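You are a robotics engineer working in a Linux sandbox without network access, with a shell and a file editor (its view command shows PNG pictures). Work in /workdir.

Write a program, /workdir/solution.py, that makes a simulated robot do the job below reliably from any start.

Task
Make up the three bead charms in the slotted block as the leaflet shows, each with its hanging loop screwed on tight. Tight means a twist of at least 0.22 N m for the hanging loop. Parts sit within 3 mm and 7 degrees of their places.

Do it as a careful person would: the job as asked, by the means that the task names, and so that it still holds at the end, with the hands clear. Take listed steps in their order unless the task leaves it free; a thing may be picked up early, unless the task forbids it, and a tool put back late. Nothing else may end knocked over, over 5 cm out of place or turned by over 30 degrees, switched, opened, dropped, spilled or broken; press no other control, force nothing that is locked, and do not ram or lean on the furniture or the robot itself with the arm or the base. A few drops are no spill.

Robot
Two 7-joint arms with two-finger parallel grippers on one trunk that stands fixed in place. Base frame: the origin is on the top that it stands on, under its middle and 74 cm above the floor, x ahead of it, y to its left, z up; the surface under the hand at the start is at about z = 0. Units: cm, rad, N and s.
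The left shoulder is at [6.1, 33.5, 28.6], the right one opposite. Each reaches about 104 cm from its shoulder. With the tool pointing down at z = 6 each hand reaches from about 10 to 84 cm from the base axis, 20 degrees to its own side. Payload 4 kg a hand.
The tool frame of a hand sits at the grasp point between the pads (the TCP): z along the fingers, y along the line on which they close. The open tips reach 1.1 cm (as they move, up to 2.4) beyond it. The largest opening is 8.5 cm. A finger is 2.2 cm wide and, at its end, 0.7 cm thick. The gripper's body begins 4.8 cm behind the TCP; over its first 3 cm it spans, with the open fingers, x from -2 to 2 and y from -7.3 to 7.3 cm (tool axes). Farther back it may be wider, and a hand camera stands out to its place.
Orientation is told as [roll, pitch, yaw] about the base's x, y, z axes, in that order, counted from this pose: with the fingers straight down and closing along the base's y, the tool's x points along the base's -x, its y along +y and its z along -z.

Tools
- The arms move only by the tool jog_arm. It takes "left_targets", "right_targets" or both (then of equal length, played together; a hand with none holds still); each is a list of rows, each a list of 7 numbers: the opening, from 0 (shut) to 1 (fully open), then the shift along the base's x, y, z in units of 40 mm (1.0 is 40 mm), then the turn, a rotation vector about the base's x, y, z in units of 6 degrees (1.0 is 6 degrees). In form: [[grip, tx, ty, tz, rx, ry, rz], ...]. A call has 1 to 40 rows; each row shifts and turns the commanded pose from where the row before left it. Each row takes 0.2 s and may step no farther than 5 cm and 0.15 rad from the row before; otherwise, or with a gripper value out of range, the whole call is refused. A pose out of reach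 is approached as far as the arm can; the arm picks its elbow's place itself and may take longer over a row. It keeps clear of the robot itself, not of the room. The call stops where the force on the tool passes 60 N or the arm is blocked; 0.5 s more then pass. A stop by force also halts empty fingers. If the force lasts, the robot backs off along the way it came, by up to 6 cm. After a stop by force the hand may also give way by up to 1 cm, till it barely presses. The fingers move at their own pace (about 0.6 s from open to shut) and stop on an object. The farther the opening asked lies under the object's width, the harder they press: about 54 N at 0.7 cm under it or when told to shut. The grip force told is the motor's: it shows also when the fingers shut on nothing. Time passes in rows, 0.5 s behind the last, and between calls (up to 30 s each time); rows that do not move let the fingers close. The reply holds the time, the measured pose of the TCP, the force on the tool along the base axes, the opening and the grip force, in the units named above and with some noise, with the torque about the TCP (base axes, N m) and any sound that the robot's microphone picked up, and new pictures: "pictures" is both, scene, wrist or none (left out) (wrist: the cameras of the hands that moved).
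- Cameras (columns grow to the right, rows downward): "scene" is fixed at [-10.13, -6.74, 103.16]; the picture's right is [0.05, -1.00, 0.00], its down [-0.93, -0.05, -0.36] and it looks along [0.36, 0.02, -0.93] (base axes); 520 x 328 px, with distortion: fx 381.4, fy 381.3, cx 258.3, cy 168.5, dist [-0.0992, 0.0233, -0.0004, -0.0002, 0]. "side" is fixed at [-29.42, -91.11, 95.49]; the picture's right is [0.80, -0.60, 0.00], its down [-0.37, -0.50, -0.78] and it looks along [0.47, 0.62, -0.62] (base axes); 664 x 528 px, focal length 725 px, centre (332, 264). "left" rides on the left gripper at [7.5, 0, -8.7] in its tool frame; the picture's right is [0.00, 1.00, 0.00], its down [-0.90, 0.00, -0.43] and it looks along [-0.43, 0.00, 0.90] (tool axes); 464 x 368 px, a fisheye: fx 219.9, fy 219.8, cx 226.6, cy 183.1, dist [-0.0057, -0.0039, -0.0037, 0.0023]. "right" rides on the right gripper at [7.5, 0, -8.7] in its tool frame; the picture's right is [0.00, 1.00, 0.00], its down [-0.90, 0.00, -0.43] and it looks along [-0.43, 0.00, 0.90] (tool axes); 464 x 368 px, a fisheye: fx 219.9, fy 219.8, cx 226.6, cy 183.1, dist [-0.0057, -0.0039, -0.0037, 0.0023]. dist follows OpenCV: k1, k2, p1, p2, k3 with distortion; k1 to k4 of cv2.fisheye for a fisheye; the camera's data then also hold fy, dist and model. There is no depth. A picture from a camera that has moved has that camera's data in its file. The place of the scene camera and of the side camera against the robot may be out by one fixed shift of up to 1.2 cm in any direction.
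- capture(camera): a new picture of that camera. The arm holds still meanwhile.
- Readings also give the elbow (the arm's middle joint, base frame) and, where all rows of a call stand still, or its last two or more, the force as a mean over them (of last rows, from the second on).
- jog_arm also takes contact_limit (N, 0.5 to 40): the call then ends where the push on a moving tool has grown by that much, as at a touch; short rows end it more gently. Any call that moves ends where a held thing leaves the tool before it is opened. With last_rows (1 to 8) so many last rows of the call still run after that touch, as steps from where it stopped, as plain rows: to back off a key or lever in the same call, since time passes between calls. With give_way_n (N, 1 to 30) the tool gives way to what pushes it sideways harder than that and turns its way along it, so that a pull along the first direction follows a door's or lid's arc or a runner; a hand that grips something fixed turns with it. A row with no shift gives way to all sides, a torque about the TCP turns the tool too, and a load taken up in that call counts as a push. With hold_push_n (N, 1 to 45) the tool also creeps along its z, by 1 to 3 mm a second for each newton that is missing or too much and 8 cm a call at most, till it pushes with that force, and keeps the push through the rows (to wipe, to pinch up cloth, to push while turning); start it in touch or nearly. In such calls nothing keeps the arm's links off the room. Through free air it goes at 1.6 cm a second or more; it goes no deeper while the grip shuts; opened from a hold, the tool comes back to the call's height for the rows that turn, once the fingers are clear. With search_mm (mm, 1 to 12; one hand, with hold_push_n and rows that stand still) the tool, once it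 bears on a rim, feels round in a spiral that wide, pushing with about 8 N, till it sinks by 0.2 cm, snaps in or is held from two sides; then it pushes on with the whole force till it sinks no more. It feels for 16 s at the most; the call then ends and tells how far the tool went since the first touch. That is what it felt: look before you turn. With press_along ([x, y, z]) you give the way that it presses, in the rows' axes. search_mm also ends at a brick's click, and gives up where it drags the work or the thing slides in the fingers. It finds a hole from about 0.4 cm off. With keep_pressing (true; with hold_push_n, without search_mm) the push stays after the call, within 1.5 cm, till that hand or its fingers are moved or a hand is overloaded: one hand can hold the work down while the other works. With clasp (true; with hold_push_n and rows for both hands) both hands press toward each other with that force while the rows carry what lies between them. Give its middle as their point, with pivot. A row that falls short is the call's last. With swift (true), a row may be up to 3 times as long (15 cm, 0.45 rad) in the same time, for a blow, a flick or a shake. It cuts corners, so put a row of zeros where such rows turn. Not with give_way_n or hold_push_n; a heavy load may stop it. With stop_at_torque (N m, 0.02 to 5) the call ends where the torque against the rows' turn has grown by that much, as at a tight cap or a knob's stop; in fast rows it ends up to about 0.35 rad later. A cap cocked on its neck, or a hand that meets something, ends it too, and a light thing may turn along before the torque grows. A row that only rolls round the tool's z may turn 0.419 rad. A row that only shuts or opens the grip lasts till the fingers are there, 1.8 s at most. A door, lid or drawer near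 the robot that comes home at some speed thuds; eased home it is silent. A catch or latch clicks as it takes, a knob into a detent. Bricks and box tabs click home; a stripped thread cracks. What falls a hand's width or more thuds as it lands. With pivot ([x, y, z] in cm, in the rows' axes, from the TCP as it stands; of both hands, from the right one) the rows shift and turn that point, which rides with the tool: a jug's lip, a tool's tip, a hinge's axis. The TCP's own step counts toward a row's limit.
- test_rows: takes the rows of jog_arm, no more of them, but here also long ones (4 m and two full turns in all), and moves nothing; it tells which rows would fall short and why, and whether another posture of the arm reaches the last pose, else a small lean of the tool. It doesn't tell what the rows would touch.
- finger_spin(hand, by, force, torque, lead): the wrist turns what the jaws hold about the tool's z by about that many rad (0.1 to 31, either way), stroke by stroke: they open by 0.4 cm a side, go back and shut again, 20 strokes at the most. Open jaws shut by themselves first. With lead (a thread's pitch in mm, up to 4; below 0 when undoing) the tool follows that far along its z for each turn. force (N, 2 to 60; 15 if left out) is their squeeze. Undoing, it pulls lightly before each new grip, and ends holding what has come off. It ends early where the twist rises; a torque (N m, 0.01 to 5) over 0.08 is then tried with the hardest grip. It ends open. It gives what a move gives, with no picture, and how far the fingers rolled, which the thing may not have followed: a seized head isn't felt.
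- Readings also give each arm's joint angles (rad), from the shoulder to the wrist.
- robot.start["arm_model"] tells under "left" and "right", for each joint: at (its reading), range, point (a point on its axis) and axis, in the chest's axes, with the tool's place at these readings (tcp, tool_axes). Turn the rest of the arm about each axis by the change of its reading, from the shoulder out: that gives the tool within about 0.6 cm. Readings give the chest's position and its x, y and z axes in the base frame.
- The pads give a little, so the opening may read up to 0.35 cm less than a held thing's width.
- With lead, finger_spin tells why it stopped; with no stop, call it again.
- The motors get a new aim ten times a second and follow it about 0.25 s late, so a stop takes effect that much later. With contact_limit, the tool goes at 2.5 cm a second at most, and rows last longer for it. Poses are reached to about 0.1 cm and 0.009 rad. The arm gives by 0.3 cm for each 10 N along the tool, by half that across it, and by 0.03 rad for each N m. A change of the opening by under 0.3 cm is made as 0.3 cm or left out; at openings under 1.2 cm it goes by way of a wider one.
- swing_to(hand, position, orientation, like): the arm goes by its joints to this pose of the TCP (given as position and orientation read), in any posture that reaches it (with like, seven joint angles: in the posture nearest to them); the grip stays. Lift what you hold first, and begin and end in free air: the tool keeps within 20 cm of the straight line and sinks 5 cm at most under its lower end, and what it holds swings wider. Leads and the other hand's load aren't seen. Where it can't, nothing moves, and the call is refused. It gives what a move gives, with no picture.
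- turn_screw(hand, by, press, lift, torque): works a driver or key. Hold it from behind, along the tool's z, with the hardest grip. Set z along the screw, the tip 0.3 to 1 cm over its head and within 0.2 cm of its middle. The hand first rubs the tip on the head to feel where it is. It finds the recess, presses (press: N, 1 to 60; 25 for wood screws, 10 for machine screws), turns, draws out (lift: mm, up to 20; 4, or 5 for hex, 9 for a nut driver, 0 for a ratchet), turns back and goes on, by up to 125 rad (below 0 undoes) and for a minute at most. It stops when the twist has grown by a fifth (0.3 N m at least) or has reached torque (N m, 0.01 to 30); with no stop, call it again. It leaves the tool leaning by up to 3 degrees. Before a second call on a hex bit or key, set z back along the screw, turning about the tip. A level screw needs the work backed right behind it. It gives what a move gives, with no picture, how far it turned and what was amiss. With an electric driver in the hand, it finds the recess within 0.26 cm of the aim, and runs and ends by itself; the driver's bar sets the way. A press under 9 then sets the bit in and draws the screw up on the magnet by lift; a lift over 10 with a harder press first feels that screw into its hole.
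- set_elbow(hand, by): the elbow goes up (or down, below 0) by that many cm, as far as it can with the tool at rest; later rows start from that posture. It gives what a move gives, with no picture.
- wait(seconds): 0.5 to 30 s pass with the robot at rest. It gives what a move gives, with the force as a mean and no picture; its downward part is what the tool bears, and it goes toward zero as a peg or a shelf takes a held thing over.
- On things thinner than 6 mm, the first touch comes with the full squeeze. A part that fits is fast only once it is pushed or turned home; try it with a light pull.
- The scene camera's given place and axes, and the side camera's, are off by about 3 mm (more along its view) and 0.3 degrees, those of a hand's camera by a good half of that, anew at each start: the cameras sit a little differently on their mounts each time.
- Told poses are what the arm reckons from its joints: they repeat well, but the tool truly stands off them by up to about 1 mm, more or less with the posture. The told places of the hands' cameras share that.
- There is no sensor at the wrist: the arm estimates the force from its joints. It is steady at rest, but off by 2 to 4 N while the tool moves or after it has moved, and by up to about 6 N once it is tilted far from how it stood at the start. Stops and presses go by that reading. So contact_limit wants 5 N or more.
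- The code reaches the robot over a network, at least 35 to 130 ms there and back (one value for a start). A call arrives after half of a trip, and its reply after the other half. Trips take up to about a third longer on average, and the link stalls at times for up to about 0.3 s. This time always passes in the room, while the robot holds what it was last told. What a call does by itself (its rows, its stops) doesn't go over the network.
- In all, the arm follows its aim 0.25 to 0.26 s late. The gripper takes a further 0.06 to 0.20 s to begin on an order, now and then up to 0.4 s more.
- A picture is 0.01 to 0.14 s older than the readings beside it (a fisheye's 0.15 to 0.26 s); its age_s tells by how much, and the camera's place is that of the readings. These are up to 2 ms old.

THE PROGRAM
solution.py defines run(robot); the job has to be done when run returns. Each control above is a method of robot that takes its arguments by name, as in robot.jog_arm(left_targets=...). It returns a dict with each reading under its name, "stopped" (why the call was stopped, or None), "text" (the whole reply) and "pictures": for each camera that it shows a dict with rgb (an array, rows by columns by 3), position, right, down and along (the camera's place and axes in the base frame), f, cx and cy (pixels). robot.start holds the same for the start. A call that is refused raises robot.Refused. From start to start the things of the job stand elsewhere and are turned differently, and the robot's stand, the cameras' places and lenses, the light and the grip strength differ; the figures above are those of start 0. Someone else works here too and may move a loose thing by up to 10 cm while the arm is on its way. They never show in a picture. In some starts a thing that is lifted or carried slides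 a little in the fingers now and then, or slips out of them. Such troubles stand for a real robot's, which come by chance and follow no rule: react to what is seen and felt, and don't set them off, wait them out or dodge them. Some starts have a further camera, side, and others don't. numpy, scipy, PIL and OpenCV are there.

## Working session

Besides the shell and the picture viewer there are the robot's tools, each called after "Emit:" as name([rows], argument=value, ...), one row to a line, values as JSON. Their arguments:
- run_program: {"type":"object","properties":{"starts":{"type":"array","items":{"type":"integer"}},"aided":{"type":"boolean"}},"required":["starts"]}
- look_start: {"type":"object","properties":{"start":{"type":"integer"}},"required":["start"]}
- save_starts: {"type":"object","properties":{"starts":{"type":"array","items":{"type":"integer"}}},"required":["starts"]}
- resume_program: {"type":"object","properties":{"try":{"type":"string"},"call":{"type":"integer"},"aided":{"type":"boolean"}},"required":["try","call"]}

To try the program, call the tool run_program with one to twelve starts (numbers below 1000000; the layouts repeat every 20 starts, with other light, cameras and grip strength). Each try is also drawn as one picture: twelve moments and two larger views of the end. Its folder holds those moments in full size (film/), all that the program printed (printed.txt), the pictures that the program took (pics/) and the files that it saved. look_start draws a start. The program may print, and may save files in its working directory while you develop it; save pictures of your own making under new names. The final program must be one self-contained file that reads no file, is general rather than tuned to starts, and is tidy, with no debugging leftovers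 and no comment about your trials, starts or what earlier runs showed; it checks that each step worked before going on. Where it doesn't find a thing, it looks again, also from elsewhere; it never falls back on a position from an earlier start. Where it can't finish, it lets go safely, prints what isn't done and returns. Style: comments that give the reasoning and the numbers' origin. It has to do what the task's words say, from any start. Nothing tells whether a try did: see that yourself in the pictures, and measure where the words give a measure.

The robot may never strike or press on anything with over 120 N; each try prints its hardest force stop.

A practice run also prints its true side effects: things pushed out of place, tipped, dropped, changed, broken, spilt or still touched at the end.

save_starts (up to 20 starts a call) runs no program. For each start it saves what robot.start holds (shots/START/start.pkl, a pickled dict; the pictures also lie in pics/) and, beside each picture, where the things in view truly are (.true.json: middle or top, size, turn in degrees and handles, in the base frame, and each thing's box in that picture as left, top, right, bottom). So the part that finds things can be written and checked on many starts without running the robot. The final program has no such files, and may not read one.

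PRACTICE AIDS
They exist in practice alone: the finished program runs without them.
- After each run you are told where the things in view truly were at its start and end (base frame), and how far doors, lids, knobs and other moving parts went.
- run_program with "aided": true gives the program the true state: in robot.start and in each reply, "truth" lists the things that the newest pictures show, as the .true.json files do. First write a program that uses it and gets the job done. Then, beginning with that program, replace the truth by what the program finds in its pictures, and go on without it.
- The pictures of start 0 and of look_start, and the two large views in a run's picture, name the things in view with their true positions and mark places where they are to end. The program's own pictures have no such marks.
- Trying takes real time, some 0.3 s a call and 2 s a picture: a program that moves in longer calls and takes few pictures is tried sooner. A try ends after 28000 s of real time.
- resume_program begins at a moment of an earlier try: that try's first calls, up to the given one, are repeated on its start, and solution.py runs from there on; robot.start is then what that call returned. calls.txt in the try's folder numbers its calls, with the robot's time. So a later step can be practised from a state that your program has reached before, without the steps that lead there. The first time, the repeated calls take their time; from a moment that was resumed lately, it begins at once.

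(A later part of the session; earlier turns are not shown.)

Emit:
run_program(starts=[0,3,4,6,10,14,15,18], aided=true)

```text
start 0: the program ran to its end; ended at 3001 s after 1372 calls; force stops 0; side effects: none; picture: runs/030_start0/film.png
truly, at the start (base frame, cm): charm bar middle [32.0, 32.3, 2.2], turned -89.0 degrees; dark wooden bead middle [26.7, -22.6, 1.2], turned 160.0 degrees; confetti bead middle [21.2, -17.8, 1.8], turned -180.0 degrees; spacer disc middle [32.2, -27.4, 1.0], turned -160.0 degrees; confetti bead middle [21.2, -32.2, 1.8], turned -140.0 degrees; charm bar middle [32.0, 26.4, 2.2], turned -89.0 degrees; dark wooden bead middle [21.2, -27.4, 1.2], turned -150.0 degrees; confetti bead middle [32.2, -22.6, 1.8], turned -130.0 degrees; spacer disc middle [26.7, -17.8, 1.0], turned -110.0 degrees; confetti bead middle [26.7, -32.2, 1.8], turned -90.0 degrees; charm bar middle [32.1, 20.6, 2.2], turned -89.0 degrees; dark wooden bead middle [32.2, -32.2, 1.2], turned -100.0 degrees; confetti bead middle [26.7, -27.4, 1.8], turned -80.0 degrees; spacer disc middle [21.2, -22.6, 1.0], turned -60.0 degrees; confetti bead middle [32.2, -17.8, 1.8], turned -40.0 degrees; hanging loop middle [23.3, 32.1, 1.9], turned -64.0 degrees
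truly, at the end (base frame, cm): charm bar middle [27.7, 7.5, 6.3], turned -92.0 degrees; dark wooden bead middle [19.5, -12.5, 0.7], turned 124.0 degrees; confetti bead middle [27.7, 7.4, 6.5], turned -160.0 degrees; spacer disc middle [32.1, -27.9, 1.0], turned -161.0 degrees; confetti bead middle [21.0, -32.6, 1.8], turned -141.0 degrees; charm bar middle [27.7, 1.0, 6.3], turned -90.0 degrees; dark wooden bead middle [27.8, 7.4, 4.5], turned -109.0 degrees; confetti bead middle [27.7, 1.0, 6.5], turned -121.0 degrees; spacer disc middle [26.7, -18.2, 1.0], turned -111.0 degrees; confetti bead middle [26.5, -32.6, 1.8], turned -91.0 degrees; charm bar middle [27.7, -5.5, 6.3], turned -90.0 degrees; dark wooden bead middle [27.8, 1.0, 4.5], turned -66.0 degrees; confetti bead middle [26.6, -27.8, 1.8], turned -81.0 degrees; spacer disc middle [21.1, -23.0, 1.0], turned -61.0 degrees; confetti bead middle [32.2, -18.3, 1.8], turned -41.0 degrees; hanging loop middle [23.3, 32.1, 1.9], turned -64.0 degrees
dark1:7/368s dark2:10/655s dark3:8/1448sFAIL spacer1:0/56sX
(self.robot.jog_arm(**{self.side + '_targets': targets}, pictures='none', **options))
  File "solution.py", line 1588, in take
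    if NOW[0]>LIMIT[0]: LIMIT[0]=1e9; raise RuntimeError('dev time cap')
                                      ^^^^^^^^^^^^^^^^^^^^^^^^^^^^^^^^^^
RuntimeError: dev time cap

sim 3001.3 real 2691 views 199 0 []

start 3: the program ran to its end; ended at 3001 s after 1616 calls; force stops 0; side effects: charm purple is still touched; picture: runs/030_start3/film.png
truly, at the start (base frame, cm): charm bar middle [39.4, 32.9, 2.2], turned -90.0 degrees; dark wooden bead middle [36.7, -22.6, 1.2], turned 160.0 degrees; confetti bead middle [31.2, -17.8, 1.8], turned -180.0 degrees; spacer disc middle [42.2, -27.4, 1.0], turned -160.0 degrees; confetti bead middle [30.9, -40.3, 1.3], turned 60.0 degrees; charm bar middle [39.4, 27.0, 2.2], turned -90.0 degrees; dark wooden bead middle [31.2, -27.4, 1.2], turned -150.0 degrees; confetti bead middle [42.2, -22.6, 1.8], turned -130.0 degrees; spacer disc middle [36.7, -17.8, 1.0], turned -110.0 degrees; confetti bead middle [36.7, -32.2, 1.8], turned -90.0 degrees; charm bar middle [39.4, 21.2, 2.2], turned -90.0 degrees; dark wooden bead middle [42.2, -32.2, 1.2], turned -100.0 degrees; confetti bead middle [36.7, -27.4, 1.8], turned -80.0 degrees; spacer disc middle [31.2, -22.6, 1.0], turned -60.0 degrees; confetti bead middle [42.2, -17.8, 1.8], turned -40.0 degrees; hanging loop middle [30.7, 32.8, 1.9], turned -65.0 degrees
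truly, at the end (base frame, cm): 
bar3:1/211s dark1:8/368s dark3:6/712sFAIL pink1:3/231s yellow2:9/591s purple2:6/393sX
(self.robot.jog_arm(**{self.side + '_targets': targets}, pictures='none', **options))
  File "solution.py", line 1588, in take
    if NOW[0]>LIMIT[0]: LIMIT[0]=1e9; raise RuntimeError('dev time cap')
                                      ^^^^^^^^^^^^^^^^^^^^^^^^^^^^^^^^^^
RuntimeError: dev time cap

sim 3000.7 real 2852 views 210 2 ['swing refused', 'swing refused']

start 4: the program ran to its end; ended at 3005 s after 1539 calls; force stops 0; side effects: none; picture: runs/030_start4/film.png
truly, at the start (base frame, cm): charm bar middle [29.7, 44.0, 2.2], turned -87.0 degrees; dark wooden bead middle [26.7, -12.6, 1.2], turned 160.0 degrees; confetti bead middle [21.2, -7.8, 1.8], turned -180.0 degrees; spacer disc middle [32.2, -17.4, 1.0], turned -160.0 degrees; confetti bead middle [22.3, -33.8, 1.3], turned 161.0 degrees; charm bar middle [30.1, 38.2, 2.2], turned -87.0 degrees; dark wooden bead middle [22.8, -16.7, 1.2], turned 169.0 degrees; confetti bead middle [32.2, -12.6, 1.8], turned -130.0 degrees; spacer disc middle [26.7, -7.8, 1.0], turned -110.0 degrees; confetti bead middle [26.7, -22.2, 1.8], turned -90.0 degrees; charm bar middle [30.4, 32.4, 2.2], turned -87.0 degrees; dark wooden bead middle [32.2, -22.2, 1.2], turned -100.0 degrees; confetti bead middle [26.7, -17.4, 1.8], turned -80.0 degrees; spacer disc middle [21.2, -12.6, 1.0], turned -60.0 degrees; confetti bead middle [32.2, -7.8, 1.8], turned -40.0 degrees; hanging loop middle [21.1, 43.5, 1.9], turned -62.0 degrees
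truly, at the end (base frame, cm): charm bar middle [28.0, 11.0, 6.3], turned -90.0 degrees; dark wooden bead middle [27.7, 17.6, 4.5], turned 171.0 degrees; confetti bead middle [27.8, 17.6, 6.4], turned 143.0 degrees; spacer disc middle [27.7, 4.6, 8.1], turned 167.0 degrees; confetti bead middle [27.7, 17.5, 9.8], turned 105.0 degrees; charm bar middle [27.7, 17.6, 6.3], turned -90.0 degrees; dark wooden bead middle [27.9, 11.0, 4.5], turned 168.0 degrees; confetti bead middle [28.1, 11.0, 6.4], turned -164.0 degrees; spacer disc middle [28.2, 11.0, 8.1], turned -87.0 degrees; confetti bead middle [28.4, 11.0, 9.8], turned -120.0 degrees; charm bar middle [27.7, 4.5, 6.3], turned -90.0 degrees; dark wooden bead middle [27.6, 4.5, 4.5], turned -70.0 degrees; confetti bead middle [27.8, 4.5, 6.4], turned -65.0 degrees; spacer disc middle [27.8, 17.5, 8.1], turned -38.0 degrees; confetti bead middle [27.7, 4.6, 9.8], turned -80.0 degrees; hanging loop middle [54.6, 33.2, 0.7], turned 117.0 degrees
bar1:2/145s dark1:1/89s dark3:1/99s teal3:1/110s spacer2:2/101s blue1:4/302s loop2:8/660s loop3:9/742sX
(self.robot.jog_arm(**{self.side + '_targets': targets}, pictures='none', **options))
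  File "solution.py", line 1588, in take
    if NOW[0]>LIMIT[0]: LIMIT[0]=1e9; raise RuntimeError('dev time cap')
                                      ^^^^^^^^^^^^^^^^^^^^^^^^^^^^^^^^^^
RuntimeError: dev time cap

sim 3005.3 real 3092 views 182 0 []

start 6: the program ran to its end; ended at 1959 s after 1056 calls; force stops 0; side effects: charm disc on the floor; picture: runs/030_start6/film.png
truly, at the start (base frame, cm): charm bar middle [36.3, 23.7, 2.2], turned -93.0 degrees; dark wooden bead middle [31.7, -32.6, 1.2], turned 160.0 degrees; confetti bead middle [26.2, -27.8, 1.8], turned -180.0 degrees; spacer disc middle [37.2, -37.4, 1.0], turned -160.0 degrees; confetti bead middle [26.2, -42.2, 1.8], turned -140.0 degrees; charm bar middle [35.9, 17.8, 2.2], turned -93.0 degrees; dark wooden bead middle [26.2, -37.4, 1.2], turned -150.0 degrees; confetti bead middle [37.2, -32.6, 1.8], turned -130.0 degrees; spacer disc middle [31.7, -27.8, 1.0], turned -110.0 degrees; confetti bead middle [31.7, -42.2, 1.8], turned -90.0 degrees; charm bar middle [35.6, 12.0, 2.2], turned -93.0 degrees; dark wooden bead middle [37.2, -42.2, 1.2], turned -100.0 degrees; confetti bead middle [31.7, -37.4, 1.8], turned -80.0 degrees; spacer disc middle [26.2, -32.6, 1.0], turned -60.0 degrees; confetti bead middle [37.2, -27.8, 1.8], turned -40.0 degrees; hanging loop middle [27.6, 24.1, 1.9], turned -68.0 degrees
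truly, at the end (base frame, cm): charm bar middle [32.7, -2.5, 6.3], turned -90.0 degrees; dark wooden bead middle [32.7, -2.4, 4.5], turned -99.0 degrees; confetti bead middle [32.7, -2.4, 6.4], turned 171.0 degrees; spacer disc middle [32.7, -9.0, 8.1], turned -69.0 degrees; confetti bead middle [32.6, -2.4, 9.8], turned 20.0 degrees; charm bar middle [32.7, -9.0, 6.3], turned -90.0 degrees; dark wooden bead middle [32.8, -9.0, 4.5], turned -88.0 degrees; confetti bead middle [32.8, -9.0, 6.4], turned -39.0 degrees; spacer disc middle [32.6, -2.4, 8.1], turned -6.0 degrees; confetti bead middle [32.7, -8.9, 9.8], turned 23.0 degrees; charm bar middle [32.7, -15.5, 6.3], turned -90.0 degrees; dark wooden bead middle [32.7, -15.5, 4.5], turned -16.0 degrees; confetti bead middle [32.7, -15.5, 6.5], turned 29.0 degrees; spacer disc middle [-142.5, -14.9, -72.9], turned -178.0 degrees; confetti bead middle [37.2, -27.8, 1.8], turned -40.0 degrees; hanging loop middle [32.7, -9.0, 13.0], turned -90.0 degrees
bar2:1/124s pink1:2/107s spacer1:3/129s spacer3:1/523sFAIL blue1:2/124s purple2:2/129s loop2:1/129s
Not done: charm 3 from its part 4 (spacer) on, as it was not found
sim 1958.9 real 1874 views 137 0 []

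start 10: the program ran to its end; ended at 2043 s after 1082 calls; force stops 0; side effects: none; picture: runs/030_start10/film.png
truly, at the start (base frame, cm): charm bar middle [35.4, 22.1, 2.2], turned -88.0 degrees; dark wooden bead middle [31.7, -32.6, 1.2], turned 160.0 degrees; confetti bead middle [26.2, -27.8, 1.8], turned -180.0 degrees; spacer disc middle [37.2, -37.4, 1.0], turned -160.0 degrees; confetti bead middle [26.2, -42.2, 1.8], turned -140.0 degrees; charm bar middle [35.5, 16.2, 2.2], turned -88.0 degrees; dark wooden bead middle [26.2, -37.4, 1.2], turned -150.0 degrees; confetti bead middle [37.2, -32.6, 1.8], turned -130.0 degrees; spacer disc middle [31.7, -27.8, 1.0], turned -110.0 degrees; confetti bead middle [31.7, -42.2, 1.8], turned -90.0 degrees; charm bar middle [35.7, 10.4, 2.2], turned -88.0 degrees; dark wooden bead middle [37.2, -42.2, 1.2], turned -100.0 degrees; confetti bead middle [31.7, -37.4, 1.8], turned -80.0 degrees; spacer disc middle [26.2, -32.6, 1.0], turned -60.0 degrees; confetti bead middle [37.2, -27.8, 1.8], turned -40.0 degrees; hanging loop middle [26.7, 21.8, 1.9], turned -63.0 degrees
truly, at the end (base frame, cm): charm bar middle [32.6, -2.5, 6.3], turned -90.0 degrees; dark wooden bead middle [32.6, -2.5, 4.5], turned -117.0 degrees; confetti bead middle [32.5, -2.5, 6.4], turned 155.0 degrees; spacer disc middle [37.2, -37.4, 1.0], turned -160.0 degrees; confetti bead middle [32.4, -2.5, 9.8], turned -76.0 degrees; charm bar middle [32.7, -9.0, 6.3], turned -90.0 degrees; dark wooden bead middle [32.6, -9.0, 4.5], turned 176.0 degrees; confetti bead middle [32.6, -8.9, 6.4], turned -139.0 degrees; spacer disc middle [32.6, -8.9, 8.1], turned -109.0 degrees; confetti bead middle [32.6,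 -8.9, 9.8], turned 4.0 degrees; charm bar middle [36.5, -11.4, 3.4], turned -86.0 degrees; dark wooden bead middle [37.2, -42.2, 1.2], turned -100.0 degrees; confetti bead middle [31.7, -37.4, 1.8], turned -80.0 degrees; spacer disc middle [32.5, -2.5, 8.1], turned -66.0 degrees; confetti bead middle [37.2, -27.8, 1.8], turned -40.0 degrees; hanging loop middle [32.6, -9.0, 13.0], turned -89.0 degrees
bar3:3/490sFAIL pink1:7/590s spacer1:2/121s blue1:1/113s
Not done: charm 3 from its part 1 (bar) on, as it was not found
sim 2042.5 real 1938 views 145 0 []

start 14: the program ran to its end; ended at 2974 s after 1528 calls; force stops 0; side effects: none; picture: runs/030_start14/film.png
truly, at the start (base frame, cm): charm bar middle [31.5, 21.5, 2.2], turned -87.0 degrees; dark wooden bead middle [26.7, -32.6, 1.2], turned 160.0 degrees; confetti bead middle [21.2, -27.8, 1.8], turned -180.0 degrees; spacer disc middle [32.2, -37.4, 1.0], turned -160.0 degrees; confetti bead middle [21.2, -42.2, 1.8], turned -140.0 degrees; charm bar middle [31.9, 15.6, 2.2], turned -87.0 degrees; dark wooden bead middle [22.1, -55.7, 0.7], turned -40.0 degrees; confetti bead middle [32.2, -32.6, 1.8], turned -130.0 degrees; spacer disc middle [26.7, -27.8, 1.0], turned -110.0 degrees; confetti bead middle [26.7, -42.2, 1.8], turned -90.0 degrees; charm bar middle [32.2, 9.8, 2.2], turned -87.0 degrees; dark wooden bead middle [32.2, -42.2, 1.2], turned -100.0 degrees; confetti bead middle [26.7, -37.4, 1.8], turned -80.0 degrees; spacer disc middle [21.2, -32.6, 1.0], turned -60.0 degrees; confetti bead middle [32.2, -27.8, 1.8], turned -40.0 degrees; hanging loop middle [22.9, 20.9, 1.9], turned -62.0 degrees
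truly, at the end (base frame, cm): charm bar middle [27.7, -2.6, 6.3], turned -90.0 degrees; dark wooden bead middle [27.7, -2.6, 4.5], turned -158.0 degrees; confetti bead middle [27.7, -2.6, 6.4], turned 146.0 degrees; spacer disc middle [27.7, -2.6, 8.1], turned -106.0 degrees; confetti bead middle [27.7, -2.6, 9.8], turned -2.0 degrees; charm bar middle [27.7, -9.0, 6.3], turned -90.0 degrees; dark wooden bead middle [27.7, -15.4, 4.5], turned -150.0 degrees; confetti bead middle [27.7, -9.1, 6.4], turned -41.0 degrees; spacer disc middle [27.7, -15.4, 8.1], turned -108.0 degrees; confetti bead middle [27.8, -9.1, 9.8], turned -161.0 degrees; charm bar middle [27.7, -15.5, 6.3], turned -90.0 degrees; dark wooden bead middle [27.7, -9.1, 4.5], turned -15.0 degrees; confetti bead middle [27.7, -15.4, 6.4], turned 167.0 degrees; spacer disc middle [27.7, -9.1, 8.1], turned -1.0 degrees; confetti bead middle [27.7, -15.4, 9.8], turned -53.0 degrees; hanging loop middle [27.7, -9.1, 13.0], turned -90.0 degrees
bar1:1/126s dark3:6/585s spacer1:2/118s spacer3:1/128s purple2:5/494s loop1:2/112s loop2:7/520s
sim 2974.0 real 2965 views 177 0 []

start 15: the program ran to its end; ended at 2935 s after 1396 calls; force stops 0; side effects: none; picture: runs/030_start15/film.png
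truly, at the start (base frame, cm): charm bar middle [36.6, 34.8, 2.2], turned -87.0 degrees; dark wooden bead middle [31.7, -22.6, 1.2], turned 160.0 degrees; confetti bead middle [26.2, -17.8, 1.8], turned -180.0 degrees; spacer disc middle [37.2, -27.4, 1.0], turned -160.0 degrees; confetti bead middle [27.0, -32.2, 1.8], turned -4.0 degrees; charm bar middle [36.8, 28.9, 2.2], turned -87.0 degrees; dark wooden bead middle [24.0, -43.0, 0.7], turned 129.0 degrees; confetti bead middle [37.2, -22.6, 1.8], turned -130.0 degrees; spacer disc middle [31.7, -17.8, 1.0], turned -110.0 degrees; confetti bead middle [31.7, -32.2, 1.8], turned -90.0 degrees; charm bar middle [37.1, 23.1, 2.2], turned -87.0 degrees; dark wooden bead middle [37.2, -32.2, 1.2], turned -100.0 degrees; confetti bead middle [31.7, -27.4, 1.8], turned -80.0 degrees; spacer disc middle [26.2, -22.6, 1.0], turned -60.0 degrees; confetti bead middle [37.2, -17.8, 1.8], turned -40.0 degrees; hanging loop middle [27.9, 34.3, 1.9], turned -62.0 degrees
truly, at the end (base frame, cm): charm bar middle [32.7, 1.0, 6.3], turned -90.0 degrees; dark wooden bead middle [32.7, 7.5, 4.5], turned 135.0 degrees; confetti bead middle [32.7, 7.4, 6.4], turned -171.0 degrees; spacer disc middle [37.2, -27.4, 1.0], turned -160.0 degrees; confetti bead middle [32.7, 7.4, 9.8], turned -16.0 degrees; charm bar middle [32.7, 7.5, 6.3], turned -91.0 degrees; dark wooden bead middle [42.7, -33.6, 0.9], turned 60.0 degrees; confetti bead middle [33.3, -7.7, 3.9], turned 163.0 degrees; spacer disc middle [31.7, -17.8, 1.0], turned -110.0 degrees; confetti bead middle [31.7, -32.2, 1.8], turned -90.0 degrees; charm bar middle [32.7, -5.4, 6.3], turned -90.0 degrees; dark wooden bead middle [32.8, 0.9, 4.5], turned -163.0 degrees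; confetti bead middle [31.7, -27.4, 1.8], turned -80.0 degrees; spacer disc middle [32.7, 7.4, 8.1], turned -92.0 degrees; confetti bead middle [37.2, -17.8, 1.8], turned -40.0 degrees; hanging loop middle [27.9, 34.3, 1.9], turned -62.0 degrees
bar1:2/134s dark1:2/119s dark2:3/279s dark3:5/1128sFAIL yellow2:4/671sFAIL loop1:2/138s
Not done: charm 3 from its part 2 (dark) on, as it was not found
Not done: charm 2 from its part 3 (yellow) on, as it was not found
sim 2934.9 real 2571 views 223 0 []

start 18: the program ran to its end; ended at 2673 s after 1351 calls; force stops 0; side effects: none; picture: runs/030_start18/film.png
truly, at the start (base frame, cm): charm bar middle [31.4, 31.8, 2.2], turned -95.0 degrees; dark wooden bead middle [26.7, -22.6, 1.2], turned 160.0 degrees; confetti bead middle [21.2, -17.8, 1.8], turned -180.0 degrees; spacer disc middle [32.2, -27.4, 1.0], turned -160.0 degrees; confetti bead middle [21.2, -32.2, 1.8], turned -140.0 degrees; charm bar middle [30.8, 25.9, 2.2], turned -95.0 degrees; dark wooden bead middle [22.7, -39.7, 0.7], turned 10.0 degrees; confetti bead middle [32.2, -22.6, 1.8], turned -130.0 degrees; spacer disc middle [26.7, -17.8, 1.0], turned -110.0 degrees; confetti bead middle [26.7, -32.2, 1.8], turned -90.0 degrees; charm bar middle [30.3, 20.1, 2.2], turned -95.0 degrees; dark wooden bead middle [32.2, -32.2, 1.2], turned -100.0 degrees; confetti bead middle [26.7, -27.4, 1.8], turned -80.0 degrees; spacer disc middle [21.2, -22.6, 1.0], turned -60.0 degrees; confetti bead middle [32.2, -17.8, 1.8], turned -40.0 degrees; hanging loop middle [22.7, 32.5, 1.9], turned -70.0 degrees
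truly, at the end (base frame, cm): charm bar middle [27.7, 7.5, 6.3], turned -90.0 degrees; dark wooden bead middle [27.7, 7.6, 4.5], turned -173.0 degrees; confetti bead middle [27.6, 7.6, 6.4], turned -159.0 degrees; spacer disc middle [27.7, -5.5, 8.1], turned -60.0 degrees; confetti bead middle [27.7, 7.5, 9.8], turned -38.0 degrees; charm bar middle [27.7, 1.0, 6.3], turned -90.0 degrees; dark wooden bead middle [27.7, -5.5, 4.5], turned -19.0 degrees; confetti bead middle [27.6, 1.0, 6.4], turned -111.0 degrees; spacer disc middle [27.6, 0.9, 8.1], turned -87.0 degrees; confetti bead middle [27.7, 1.0, 9.8], turned 10.0 degrees; charm bar middle [27.7, -5.5, 6.3], turned -91.0 degrees; dark wooden bead middle [27.7, 0.9, 4.5], turned 5.0 degrees; confetti bead middle [27.6, -5.5, 6.4], turned -50.0 degrees; spacer disc middle [27.7, 7.6, 8.1], turned -29.0 degrees; confetti bead middle [27.7, -5.6, 9.8], turned -100.0 degrees; hanging loop middle [27.7, -5.4, 13.0], turned 90.0 degrees
bar3:4/231s yellow2:1/118s loop1:1/153s loop2:6/322s loop3:14/767s
sim 2673.1 real 2688 views 146 2 ['swing refused', 'swing refused']
```

```bash
cd /workdir; wc -l src/*.py; cat src/00_head.py src/10_view.py
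```

```text
  153 src/00_head.py
  131 src/10_view.py
   74 src/20_block.py
  182 src/30_brass.py
   91 src/40_beads.py
  181 src/50_arm.py
  184 src/60_bench.py
  329 src/65_fetch.py
  247 src/70_job.py
  109 src/90_dev.py
 1681 total
"""Makes up three bead charms in the slotted block and screws their hanging loops on.

Lengths are in cm and angles in degrees unless a name says otherwise. Everything is found
with the two hand cameras. The left hand does the bars and the loops, the right hand the beads.
"""
import contextlib
import itertools
from collections import namedtuple
from functools import partial

import cv2
import numpy as np
from scipy.optimize import least_squares
from scipy.spatial.transform import Rotation

X, Y, Z = np.eye(3)

# ---------------------------------------------------------------- the kit, as measured

# The block's frame lies on the table under the middle slot, with x away from the labels.
SLOT_Y = (6.5, 0.0, -6.5)           # slots 1, 2 and 3
SLOT_SIZE, BLOCK_TOP, SLOT_FLOOR = (0.55, 2.3), 2.6, 0.8
LABEL_SIZE, LABEL_X, LABEL_Z = (1.6, 2.0), -3.8, 0.87
TRAY_FLOOR, TRAY_RIM = 0.5, 1.4
LOOSE_TOP = 3.6                     # finger tips at this height pass over the block and all loose parts

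# A bar's frame lies in the end of its paddle, with z along the rod and y across the paddle.
BAR_LENGTH, COLLAR_TOP, ROD_RADIUS = 11.0, 3.0, 0.175
RAIL_Z = 2.2                        # height of a bar's axis on the tray's rails
ROD_TIP = SLOT_FLOOR + BAR_LENGTH

# A bead's frame lies in its middle and a loop's in the middle of its barrel, with z along the hole.
Part = namedtuple('Part', 'width height hole')
BIG, DARK, SPACER, LOOP = Part(2.7, 2.5, 0.7), Part(1.6, 1.4, 0.55), Part(2.2, 0.9, 0.55), Part(1.4, 1.2, 0.35)
# For each big bead: its range of hues, the saturation that sets it off from the bluish mat or the
# orange wood, and the least share of its outline that has this colour (the rest is flecks and eyelet).
COLOURS = {'orange': (10, 35, 0.66, 0.28), 'yellow': (39, 65, 0.48, 0.42), 'teal': (150, 198, 0.30, 0.13),
           'blue': (203, 245, 0.33, 0.09), 'purple': (255, 305, 0.28, 0.16), 'pink': (315, 358, 0.24, 0.20)}
PARTS = {'dark': DARK, 'spacer': SPACER, 'loop': LOOP, **{colour: BIG for colour in COLOURS}}
RING_MIDDLE, RING_THICKNESS = 1.25, 0.4
THREAD_TURN, THREAD_LEAD = 6 * 360, 0.05    # from where a loop takes on the rod to where it is home; cm a turn
LOOP_HOME = 11.95                   # the height of its barrel's middle then
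TIGHT = 0.22                        # N m

# The leaflet's steps 2 to 7, each for slots 1, 2 and 3.
STEPS = (('bar', 'bar', 'bar'), ('dark', 'dark', 'dark'), ('pink', 'yellow', 'teal'),
         ('spacer', 'spacer', 'spacer'), ('blue', 'purple', 'orange'), ('loop', 'loop', 'loop'))


class Setback(Exception):
    """A try that did not work; the step can be begun again."""


class Slipped(Setback):
    """What the hand held has left it."""


class Astray(Setback):
    """A part was not taken by its place, which may therefore not be where it was."""


class Trouble(Exception):
    """A step that cannot be done."""


# ---------------------------------------------------------------- geometry

Pose = namedtuple('Pose', 'at axes')    # a place, and the frame's axes as columns


def turn(axis, degrees):
    return Rotation.from_rotvec(np.radians(degrees) * np.asarray(axis, float)).as_matrix()


def tool_axes(yaw, pitch=0.0, roll=0.0):
    """With a pitch below 0 the fingers point away from the camera's side."""
    return turn(Z, yaw) @ turn(Y, pitch) @ turn(X, roll) @ np.diag([-1.0, 1.0, -1.0])


def tool_angles(axes):
    return Rotation.from_matrix(axes @ np.diag([-1.0, 1.0, -1.0])).as_euler('ZYX', degrees=True)


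def chain(outer, inner):
    return Pose(outer.at + outer.axes @ inner.at, outer.axes @ inner.axes)


def inverse(pose):
    return Pose(-pose.axes.T @ pose.at, pose.axes.T)


def shifted(pose, by):
    return Pose(pose.at + by, pose.axes)


def at_height(pose, z):
    """The pose, raised to z if it is lower."""
    return shifted(pose, Z * max(0.0, z - pose.at[2]))


def level(x, y, z, yaw=0.0):
    return Pose(np.array([x, y, z], float), turn(Z, yaw))


def pointing(at, axis):
    """A pose with its z along an axis and its y level."""
    return Pose(np.asarray(at, float), turn(Z, heading(axis)) @ turn(Y, angle_between(Z, axis)))


def between(a, b, share):
    rotation = Rotation.from_matrix(b.axes @ a.axes.T).as_rotvec()
    return Pose(a.at + share * (b.at - a.at), Rotation.from_rotvec(share * rotation).as_matrix() @ a.axes)


def degrees_apart(a, b):
    return np.degrees(Rotation.from_matrix(a.axes @ b.axes.T).magnitude())


def points_of(pose, points):
    return pose.at + np.asarray(points, float) @ pose.axes.T


def heading(vector):
    return np.degrees(np.arctan2(vector[1], vector[0]))


def wrap(degrees, period=360.0):
    return (degrees + period / 2) % period - period / 2


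def angle_between(a, b):
    return np.degrees(np.arctan2(np.linalg.norm(np.cross(a, b)), np.dot(a, b)))


def apart(a, b):
    """The level distance between two places."""
    return np.hypot(a[0] - b[0], a[1] - b[1])


def box(xs, ys, zs):
    return np.array([(x, y, z) for x in xs for y in ys for z in zs], float)


def drum(radius, low, high, sides=12):
    turns = np.linspace(0, 2 * np.pi, sides, endpoint=False)
    return np.array([(radius * np.cos(t), radius * np.sin(t), z) for t in turns for z in (low, high)])


def finger_reach(opening):
    """How far the finger tips stand out beyond the TCP: 2.4 when shut, 1.1 when fully open."""
    return 2.4 - 1.3 * (opening / 8.5) ** 2.4


# ---------------------------------------------------------------- pictures

def gripper_shape(opening):
    """The gripper as its own camera sees it. A shape is a list of convex pieces, each given by its corners."""
    half, tip = opening / 2, finger_reach(opening)
    body = np.vstack([box((-2, 2.2), (-3.2, 3.2), (-4.6,)), box((-3.5, 3.5), (-3.8, 3.8), (-7.5,))])
    pad = box((-1.15, 1.15), (half - 0.05, half + 0.75), (tip - 4.2, tip))
    finger = box((-0.9, 0.9), (half + 0.5, half + 1.5), (tip - 4.2, tip - 1.6))
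    links = np.vstack([box((-1.6, 1.6), (half, half + 2.4), (tip - 4.2,)), box((-1.6, 1.6), (1.0, 7.3), (-7.0,)),
                       box((-1.6, 1.6), (5.0 + half / 2,), (-4.9,))])
    return [body] + [piece * (1, side, 1) for piece in (pad, finger, links) for side in (-1, 1)]


class View:
    """A hand camera's picture, with the hand's pose and the camera's mount on the hand."""

    def __init__(self, picture, hand, opening, mount, white):
        self.raw = picture['rgb']
        self.rgb = self.raw.astype(np.float32) * np.float32(white)
        self.focal = np.array([picture['f'], picture['fy']])
        self.centre = np.array([picture['cx'], picture['cy']])
        self.dist = picture['dist']
        self.hand, self.camera = hand, chain(hand, mount)
        # 1 where the picture shows the table; 0 outside the lens's circle and on what hides it.
        rows, columns = np.indices(self.raw.shape[:2])
        self.clear = np.float32((np.hypot(columns - self.centre[0], rows - self.centre[1]) < 224) & (rows < 330))
        self.hide(gripper_shape(opening), hand)

    def project(self, points, camera=None):
        camera = camera or self.camera
        local = (np.asarray(points, float) - camera.at) @ camera.axes
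        radius = np.maximum(np.hypot(local[..., 0], local[..., 1]), 1e-9)
        angle = np.arctan2(radius, local[..., 2])
        bent = angle * np.polyval([*self.dist[::-1], 1.0], np.minimum(angle, 1.2) ** 2)
        return local[..., :2] * (bent / radius)[..., None] * self.focal + self.centre

    def hide(self, shape, pose):
        for piece in shape:
            outline = cv2.convexHull(self.project(points_of(pose, piece)).astype(np.float32))
            cv2.fillConvexPoly(self.clear, np.round(outline).astype(np.int32), 0)

    def sample(self, image, points):
        pixels = self.project(points).astype(np.float32)
        return cv2.remap(image, pixels[..., 0], pixels[..., 1], cv2.INTER_LINEAR)

    def grey(self):
        return self.rgb.mean(2)

    def colours(self):
        """The log of red, green and blue, with shadows counting for less than changes of colour."""
        shade = np.log(self.rgb + 12)
        return shade - 0.7 * shade.mean(2, keepdims=True)

    def brass(self):
        """How much each pixel looks like brass: about 1 on it, 0.35 on wood and 0 on grey."""
        _, green, blue = cv2.split(cv2.GaussianBlur(self.rgb, (0, 0), 0.6))
        glint = self.raw[..., :2].min(2) > 235      # burnt out, so without a colour of its own
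        return np.where(glint, 1.0, 1.7 * (green - blue) / (green + blue + 12)).astype(np.float32)


def sheet(pose, half_x, half_y, per_cm):
    """A grid of points on the x-y plane of a pose, to see a picture as from straight above it."""
    xs, ys = (np.arange(-round(half * per_cm), round(half * per_cm) + 1) / per_cm for half in (half_x, half_y))
    return pose.at + xs[:, None, None] * pose.axes[:, 0] + ys[None, :, None] * pose.axes[:, 1]


def edge_kernel(outside, band):
    """Inside less outside along an outline; `outside` is each cell's signed distance from it."""
    return balanced(-outside * np.exp(-0.5 * (outside / band) ** 2))


def balanced(kernel):
    return np.where(kernel > 0, kernel / kernel.clip(0).sum(), kernel / (-kernel).clip(0).sum()).astype(np.float32)


def from_rectangle(size):
    return lambda cells: np.max(np.abs(cells[..., :2]) - np.array(size) / 2, axis=-1)


def from_circle(width):
    return lambda cells: np.hypot(cells[..., 0], cells[..., 1]) - width / 2


def centre_on(view, image, guess, outline, half, play, band=0.08):
    """Shifts an outline in the plane of `guess` to where the image is brightest inside it against
    outside. Returns that place and the contrast there, which is 0 if the place is not in sight."""
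    per_cm, half = 25, np.asarray(half) + 3 * band
    kernel = edge_kernel(outline(sheet(level(0, 0, 0), *half, per_cm)), band)
    cells = sheet(guess, *(half + play), per_cm)
    score = cv2.matchTemplate(view.sample(image, cells), kernel, cv2.TM_CCORR)
    hidden = cv2.matchTemplate(1 - view.sample(view.clear, cells), np.abs(kernel), cv2.TM_CCORR)
    i, j = np.unravel_index(np.where(hidden < 0.02, score, -np.inf).argmax(), score.shape)
    if not (0 < i < score.shape[0] - 1 and 0 < j < score.shape[1] - 1):
        return guess.at, 0.0
    shift = np.array([i + vertex(*score[i - 1:i + 2, j]), j + vertex(*score[i, j - 1:j + 2])])
    shift = (shift - (np.array(score.shape) - 1) / 2) / per_cm
    return guess.at + guess.axes[:, :2] @ shift, float(score[i, j])


def vertex(before, at, after):
    """Where the parabola through three even samples has its top, from the middle one."""
    return float(np.clip(0.5 * (before - after) / min(before - 2 * at + after, -1e-9), -0.5, 0.5))


def peaks(score, least, spacing):
    """The cells of a map's separate tops, the highest first."""
    score, found = score.copy(), []
    while score.max() > least and len(found) < 40:
        i, j = np.unravel_index(score.argmax(), score.shape)
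        found.append((i, j))
        cv2.circle(score, (int(j), int(i)), int(spacing), float(least), -1)
    return found


def unevenness(view, cells):
    """How far the ground at these points is from being all of one colour: over 0.15 if something lies there."""
    pixels = view.sample(cv2.GaussianBlur(view.colours(), (0, 0), 1.0), cells).reshape(-1, 3)
    return float(np.percentile(np.linalg.norm(pixels - np.median(pixels, axis=0), axis=1), 96))


def change(before, after, place, half, shift=0.0):
    """How much the colours about a place differ between two views, with the place shifted in the second."""
    cells = sheet(level(*place), half, half, 15)
    return np.abs(after.sample(after.colours(), cells + shift) - before.sample(before.colours(), cells)).mean()


def has_risen(before, after, place):
    """Whether what was at a place has gone up with the hand between two views, rather than stayed."""
    return change(before, after, place, 1.3, after.hand.at - before.hand.at) < change(before, after, place, 1.3)
```

```bash
cd /workdir; cat src/40_beads.py src/50_arm.py
```

```text
# ---------------------------------------------------------------- finding the beads

Sighting = namedtuple('Sighting', 'at name strength')


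def sectors(grid, count):
    """Masks that cut a grid about its middle like a cake."""
    number = np.floor(np.arctan2(grid[..., 1], grid[..., 0]) / (2 * np.pi) * count) % count
    return [number == k for k in range(count)]


def spot_beads(view, middle, half):
    """The beads that lie within `half` of a place, wherever their holes point."""
    per_cm = 8
    cells = sheet(level(*middle[:2], 1.3), half + 4, half + 4, per_cm)
    rgb, seen = view.sample(view.rgb, cells), view.sample(view.clear, cells)
    grid = sheet(level(0, 0, 0), 2.4, 2.4, per_cm)
    radius = np.linalg.norm(grid, axis=-1)

    def mean(image, mask):
        return cv2.filter2D(image, -1, np.float32(mask / mask.sum()))

    def tops(score, least, name):
        in_sight = mean(seen, radius < PARTS[name].width / 2 + 0.3) > 0.95
        return [Sighting(cells[i, j], name, float(score[i, j] / least))
                for i, j in peaks(score * in_sight, least, 1.5 * per_cm)]

    def stands_out(image, bead):
        """By how much a disc exceeds its surroundings on nearly every side; an edge does so on half at most."""
        edge = bead.width / 2
        inner, outer = (radius > 0.45 * edge) & (radius < 0.9 * edge), (radius > edge + 0.1) & (radius < edge + 0.6)
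        steps = [mean(image, inner & sector) - mean(image, outer & sector) for sector in sectors(grid, 10)]
        return np.sort(steps, axis=0)[1:4].mean(0)

    # The big beads are told by their colour.
    hue, saturation, value = cv2.split(cv2.cvtColor(cv2.GaussianBlur(rgb, (0, 0), 0.6), cv2.COLOR_RGB2HSV))
    saturation *= value / (value + 4)       # the hue of black is noise
    big = []
    for name, (low, high, rich, least) in COLOURS.items():
        match = np.clip(np.minimum(hue - low, high - hue) / 6 + 0.5, 0, 1) * np.clip((saturation - rich) / 0.1 + 0.5, 0, 1)
        big += tops(mean(match, radius < 1.4) - mean(match, (radius > 1.8) & (radius < 2.4)), least, name)

    # A spacer is white on any ground. A dark bead is browner than the mat, and has less green
    # in its brown than the table, the rails and the brass have; shadows change neither.
    red, green, blue = cv2.split(np.log(rgb + 12))
    tint, ruddy = mean(red - blue, radius < 0.7), (red + blue) / 2 - green
    around = np.sort([mean(ruddy, (radius > 1.0) & (radius < 1.6) & sector) for sector in sectors(grid, 8)], axis=0)
    ruddy = mean(ruddy, radius < 0.7)
    brown = (tint > 0.08) & (tint < 0.6) & (ruddy > 0.025)
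    small = tops(stands_out(blue, SPACER) * (np.abs(tint) < 0.25), 0.16, 'spacer')
    small += tops(np.maximum(stands_out(red - blue, DARK) / 0.15, (ruddy - around[4:7].mean(0)) / 0.022) * brown, 1, 'dark')

    beads = []      # the big ones come first, as their flecks would pass for small ones
    for group in (big, small):
        for sighting in sorted(group, key=lambda s: -s.strength):
            if all(apart(sighting.at, other.at) > 0.42 * (PARTS[sighting.name].width + PARTS[other.name].width)
                   for other in beads):
                beads.append(sighting)
    return [bead for bead in beads if np.abs(bead.at - middle)[:2].max() <= half]


def find_outline(view, guess, bead):
    """The middle of a bead's round outline in the plane of `guess`, and the contrast along its faintest
    stretch but one. The root makes every side count, so that a hard shadow does not draw it away."""
    per_cm, half, play = 20, bead.width / 2 + 0.3, 0.3      # spot_beads is good to 0.2 cm
    grid = sheet(level(0, 0, 0), half, half, per_cm)
    kernel = edge_kernel(from_circle(bead.width)(grid), 0.08)
    channels = cv2.split(view.sample(view.colours(), sheet(guess, half + play, half + play, per_cm)))
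    edges = np.array([np.linalg.norm([cv2.matchTemplate(channel, balanced(kernel * sector), cv2.TM_CCORR)
                                      for channel in channels], axis=0) for sector in sectors(grid, 12)])
    i, j = np.unravel_index(np.sqrt(edges).sum(0).argmax(), edges.shape[1:])
    shift = (np.array([i, j]) - (edges.shape[1] - 1) / 2) / per_cm
    return guess.at + guess.axes[:, :2] @ shift, np.sort(edges[:, i, j])[1]


def find_hole(view, top, bead, play):
    """The middle of a bead's hole in the plane of `top`, and how much darker than its rim it is (0 to 1)."""
    shade = np.log(view.rgb[..., :2].mean(2) + 10)
    at, contrast = centre_on(view, -shade, top, from_circle(bead.hole), [bead.hole / 2] * 2, play, band=0.1)
    return at, 1 - np.exp(-contrast)


def find_axis(view, middle, bead):
    """The direction of a bead's hole, if its mouth is turned to the camera, and the mouth's contrast."""
    sight = (view.camera.at - middle) / np.linalg.norm(view.camera.at - middle)
    face = pointing(middle + 0.45 * bead.height * sight, sight)
    hole, contrast = find_hole(view, face, bead, 0.36 * bead.width)
    aside = (hole - face.at) / (bead.height / 2)
    return aside + sight * np.sqrt(max(0.0, 1 - aside @ aside)), contrast


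# ---------------------------------------------------------------- the arms

def hand_boxes(opening):
    """The hand as boxes in the tool's frame: fingers, inner and outer links, camera, body, wrist."""
    half = opening / 2
    return np.array([((-1.1, -half - 1.5, -2.0), (1.1, half + 1.5, finger_reach(opening))),
                     ((-2.0, -half - 3.3, -4.8), (2.0, half + 3.3, -2.0)),
                     ((-2.0, -7.3, -7.8), (2.0, 7.3, -4.2)),
                     ((2.0, -2.8, -12.0), (10.0, 2.8, -6.8)),
                     ((-3.8, -3.8, -14.0), (3.8, 3.8, -7.8)),
                     ((-4.7, -4.7, -35.0), (4.7, 4.7, -14.0))])


def hand_corners(pose, opening):
    return np.array([points_of(pose, box(*limits.T)) for limits in hand_boxes(opening)])


def tip_height(pose, opening):
    """The height of the finger tips' lowest corner."""
    return points_of(pose, box((-1.1, 1.1), (0,), (finger_reach(opening),)))[:, 2].min()


class Arm:
    """One arm with its hand and camera. The lengths are those of robot.start['arm_model']."""
    UPPER, FORE, HAND = 42.1, 31.4, 31.0
    SPAN = (25.6, 68.0)         # from the shoulder to the wrist, between a folded and a nearly straight elbow

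    def __init__(self, robot, side):
        self.robot, self.side = robot, side
        self.sign = 1 if side == 'left' else -1
        self.shoulder = np.array([6.0, 33.0 * self.sign, 28.6])
        self.home = Pose(np.array([30.0, 46.0 * self.sign, 22.0]), tool_axes(180))
        self.held = None        # the pose in the hand of the part that it holds
        self.take(robot.start)
        self.asked = min(self.opening, 8.5)
        picture = robot.start['pictures'][side]
        axes = Rotation.from_matrix(np.array([picture[k] for k in ('right', 'down', 'along')]).T).as_matrix()
        self.mount = chain(inverse(self.pose), Pose(np.array(picture['position']), axes))
        self.white = np.ones(3)
        self.block = None       # as this arm measures it: each arm errs in its own way

    def take(self, reply):
        """Takes in the readings of a reply."""
        roll, pitch, yaw = np.degrees(reply[self.side + '_orientation'])
        self.pose = Pose(np.array(reply[self.side + '_position']), tool_axes(yaw, pitch, roll))
        self.joints = np.degrees(reply[self.side + '_joint angles'])
        self.opening = reply[self.side + '_opening']
        self.twist = reply[self.side + '_ft_torque'][2]
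        if self.held and self.opening < 0.18:       # half of the thinnest part
            self.held = None
            raise Slipped('it slipped out of the fingers')
        return reply

    def wrist(self, pose):
        return pose.at - self.HAND * pose.axes[:, 2] - self.shoulder

    def posture(self, pose):
        """The joint angles for a pose with the elbow straight up, where it is clear of the mast and the table."""
        wrist = self.wrist(pose)
        cosine = (wrist @ wrist - self.UPPER ** 2 - self.FORE ** 2) / (2 * self.UPPER * self.FORE)
        bend = np.arccos(np.clip(cosine, -1, 1))
        lean = angle_between(Z, wrist) - heading((self.UPPER + self.FORE * np.cos(bend), self.FORE * np.sin(bend)))
        forearm = turn(Z, heading(wrist)) @ turn(Y, lean + np.degrees(bend))
        roll, droop, twist = Rotation.from_matrix(forearm.T @ pose.axes @ turn(Z, 180)).as_euler('ZYZ', degrees=True)
        if abs(roll) > 135:
            roll, droop, twist = wrap(roll + 180), -droop, wrap(twist + 180)
        return np.array([-self.sign * heading(wrist), lean, 0, np.degrees(bend), self.sign * roll, droop, self.sign * twist])

    def pose_at(self, joints):
        """The hand's pose at these joint angles, to about 1 cm."""
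        bearing, lean, swivel, bend, roll, droop, twist = joints * (-self.sign, 1, self.sign, 1, self.sign, 1, self.sign)
        upper = turn(Z, bearing) @ turn(Y, lean)
        fore = upper @ turn(Z, swivel) @ turn(Y, bend)
        axes = fore @ turn(Z, roll) @ turn(Y, droop) @ turn(Z, twist + 180)
        return Pose(self.shoulder + (self.UPPER * upper + self.FORE * fore + self.HAND * axes) @ Z, axes)

    def reaches(self, pose):
        return self.SPAN[0] <= np.linalg.norm(self.wrist(pose)) <= self.SPAN[1] and abs(self.posture(pose)[5]) < 110

    def easy_yaw(self, place):
        """The yaw at which an upright hand has its last joint in the middle: camera away from the shoulder."""
        return 180 + heading(place - self.shoulder)

    def drawn_in(self, pose):
        """An easy pose on the same bearing from the shoulder, where the hand can swing all round."""
        out = (pose.at - self.shoulder) * (1, 1, 0)
        return Pose(pose.at + out * (28 / np.linalg.norm(out) - 1), tool_axes(self.easy_yaw(pose.at)))

    def rows_through(self, poses, step):
        """Rows along straight lines from here through the poses, of `step` cm and 8 degrees at most."""
        rows, last = [], self.pose
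        for pose in poses:
            shift = pose.at - last.at
            rotation = Rotation.from_matrix(pose.axes @ last.axes.T).as_rotvec(degrees=True)
            count = int(max(1, np.ceil(np.linalg.norm(shift) / step), np.ceil(np.linalg.norm(rotation) / 8)))
            rows += [[*(shift / 4 / count), *(rotation / 6 / count)]] * count
            last = pose
        return rows

    def send(self, rows, **options):
        """Plays rows of shifts and turns, up to a stop."""
        for first in range(0, len(rows), 40):
            targets = [[float(self.asked / 8.5), *map(float, row)] for row in rows[first:first + 40]]
            reply = self.take(self.robot.jog_arm(**{self.side + '_targets': targets}, pictures='none', **options))
            if reply['stopped'] or 'out of reach' in reply['text']:
                break

    def off(self, pose):
        """How far the hand is from a pose, with a degree counting as 0.1 cm."""
        return max(np.linalg.norm(pose.at - self.pose.at), degrees_apart(pose, self.pose) / 10)

    def go(self, *poses, step=3.0):
        """Moves through free air."""
        if len(poses) > 1 or self.off(poses[0]) > 0.3:
            self.send(self.rows_through(poses, step))
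        if 0.6 < self.off(poses[-1]) < 3:
            self.send(self.rows_through(poses[-1:], 0.5), contact_limit=12)
        if self.off(poses[-1]) > 0.6:
            raise Setback(f'the {self.side} arm did not get to {poses[-1].at.round(1)}')

    def descend(self, pose):
        """Comes down through what should be free air, slowly enough to stop short if it is not."""
        if self.off(pose) > 0.3:
            self.send(self.rows_through([pose], 0.5), contact_limit=20)
        if self.off(pose) > 0.6:
            self.rise(2)
            raise Astray(f'something is in the way of the {self.side} hand')

    def settle(self, pose):
        """Moves through free air, and takes out the 0.1 cm by which a move falls short."""
        self.go(pose)
        for _ in range(3):
            if self.off(pose) > 0.03:
                self.send(self.rows_through([pose], 1.0))

    def feel(self, pose, limit=8.0, step=0.25):
        """Moves slowly to a pose. Returns False if something was met on the way."""
        for _ in range(2):      # the force is only estimated, so one stop may be a false one
            self.send(self.rows_through([pose], step), contact_limit=limit)
            if np.linalg.norm(pose.at - self.pose.at) < 0.15:
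                return True
            limit *= 0.7
        return False

    def rise(self, by):
        self.send(self.rows_through([shifted(self.pose, by * Z)], 1.5))

    def roll(self, degrees, pace, sink=0.0, **options):
        """Turns about the upright, `pace` degrees in a row. Returns how far the hand went round."""
        count, before = int(np.ceil(abs(degrees) / pace)), tool_angles(self.pose.axes)[0]
        self.send([[0, 0, -sink / 4 / count, 0, 0, degrees / 6 / count]] * count, **options)
        return degrees / 2 + wrap(tool_angles(self.pose.axes)[0] - before - degrees / 2)

    def jaws(self, opening):
        """Opens or shuts the jaws, and returns the opening at which they stand."""
        self.asked, self.held = opening, None
        self.send([[0] * 6])
        return self.opening

    def look(self):
        self.send([[0] * 6] * 2)        # a picture is up to 0.26 s old, so the hand has to have been at rest
        picture = self.robot.capture(camera=self.side)['pictures'][self.side]
        return View(picture, self.pose, self.opening, self.mount, self.white)

    def swing_joints(self, pose):
        joints = self.posture(pose)
        joints[6] = wrap(joints[6] - 20) + 20       # of the last joint's two ends, this one is easier to leave
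        return np.clip(joints, -160, 160)

    def swing(self, pose):
        """Crosses free air by the joints, and arrives with the elbow up. Along straight lines the elbow
        would drift, and in time wind the shoulder up to its end. Returns False if it finds no way."""
        try:
            self.take(self.robot.swing_to(hand=self.side, position=pose.at.tolist(),
                                          orientation=np.radians(tool_angles(pose.axes)[::-1]).tolist(),
                                          like=np.radians(self.swing_joints(pose)).tolist()))
        except self.robot.Refused:
            return False
        return True
```

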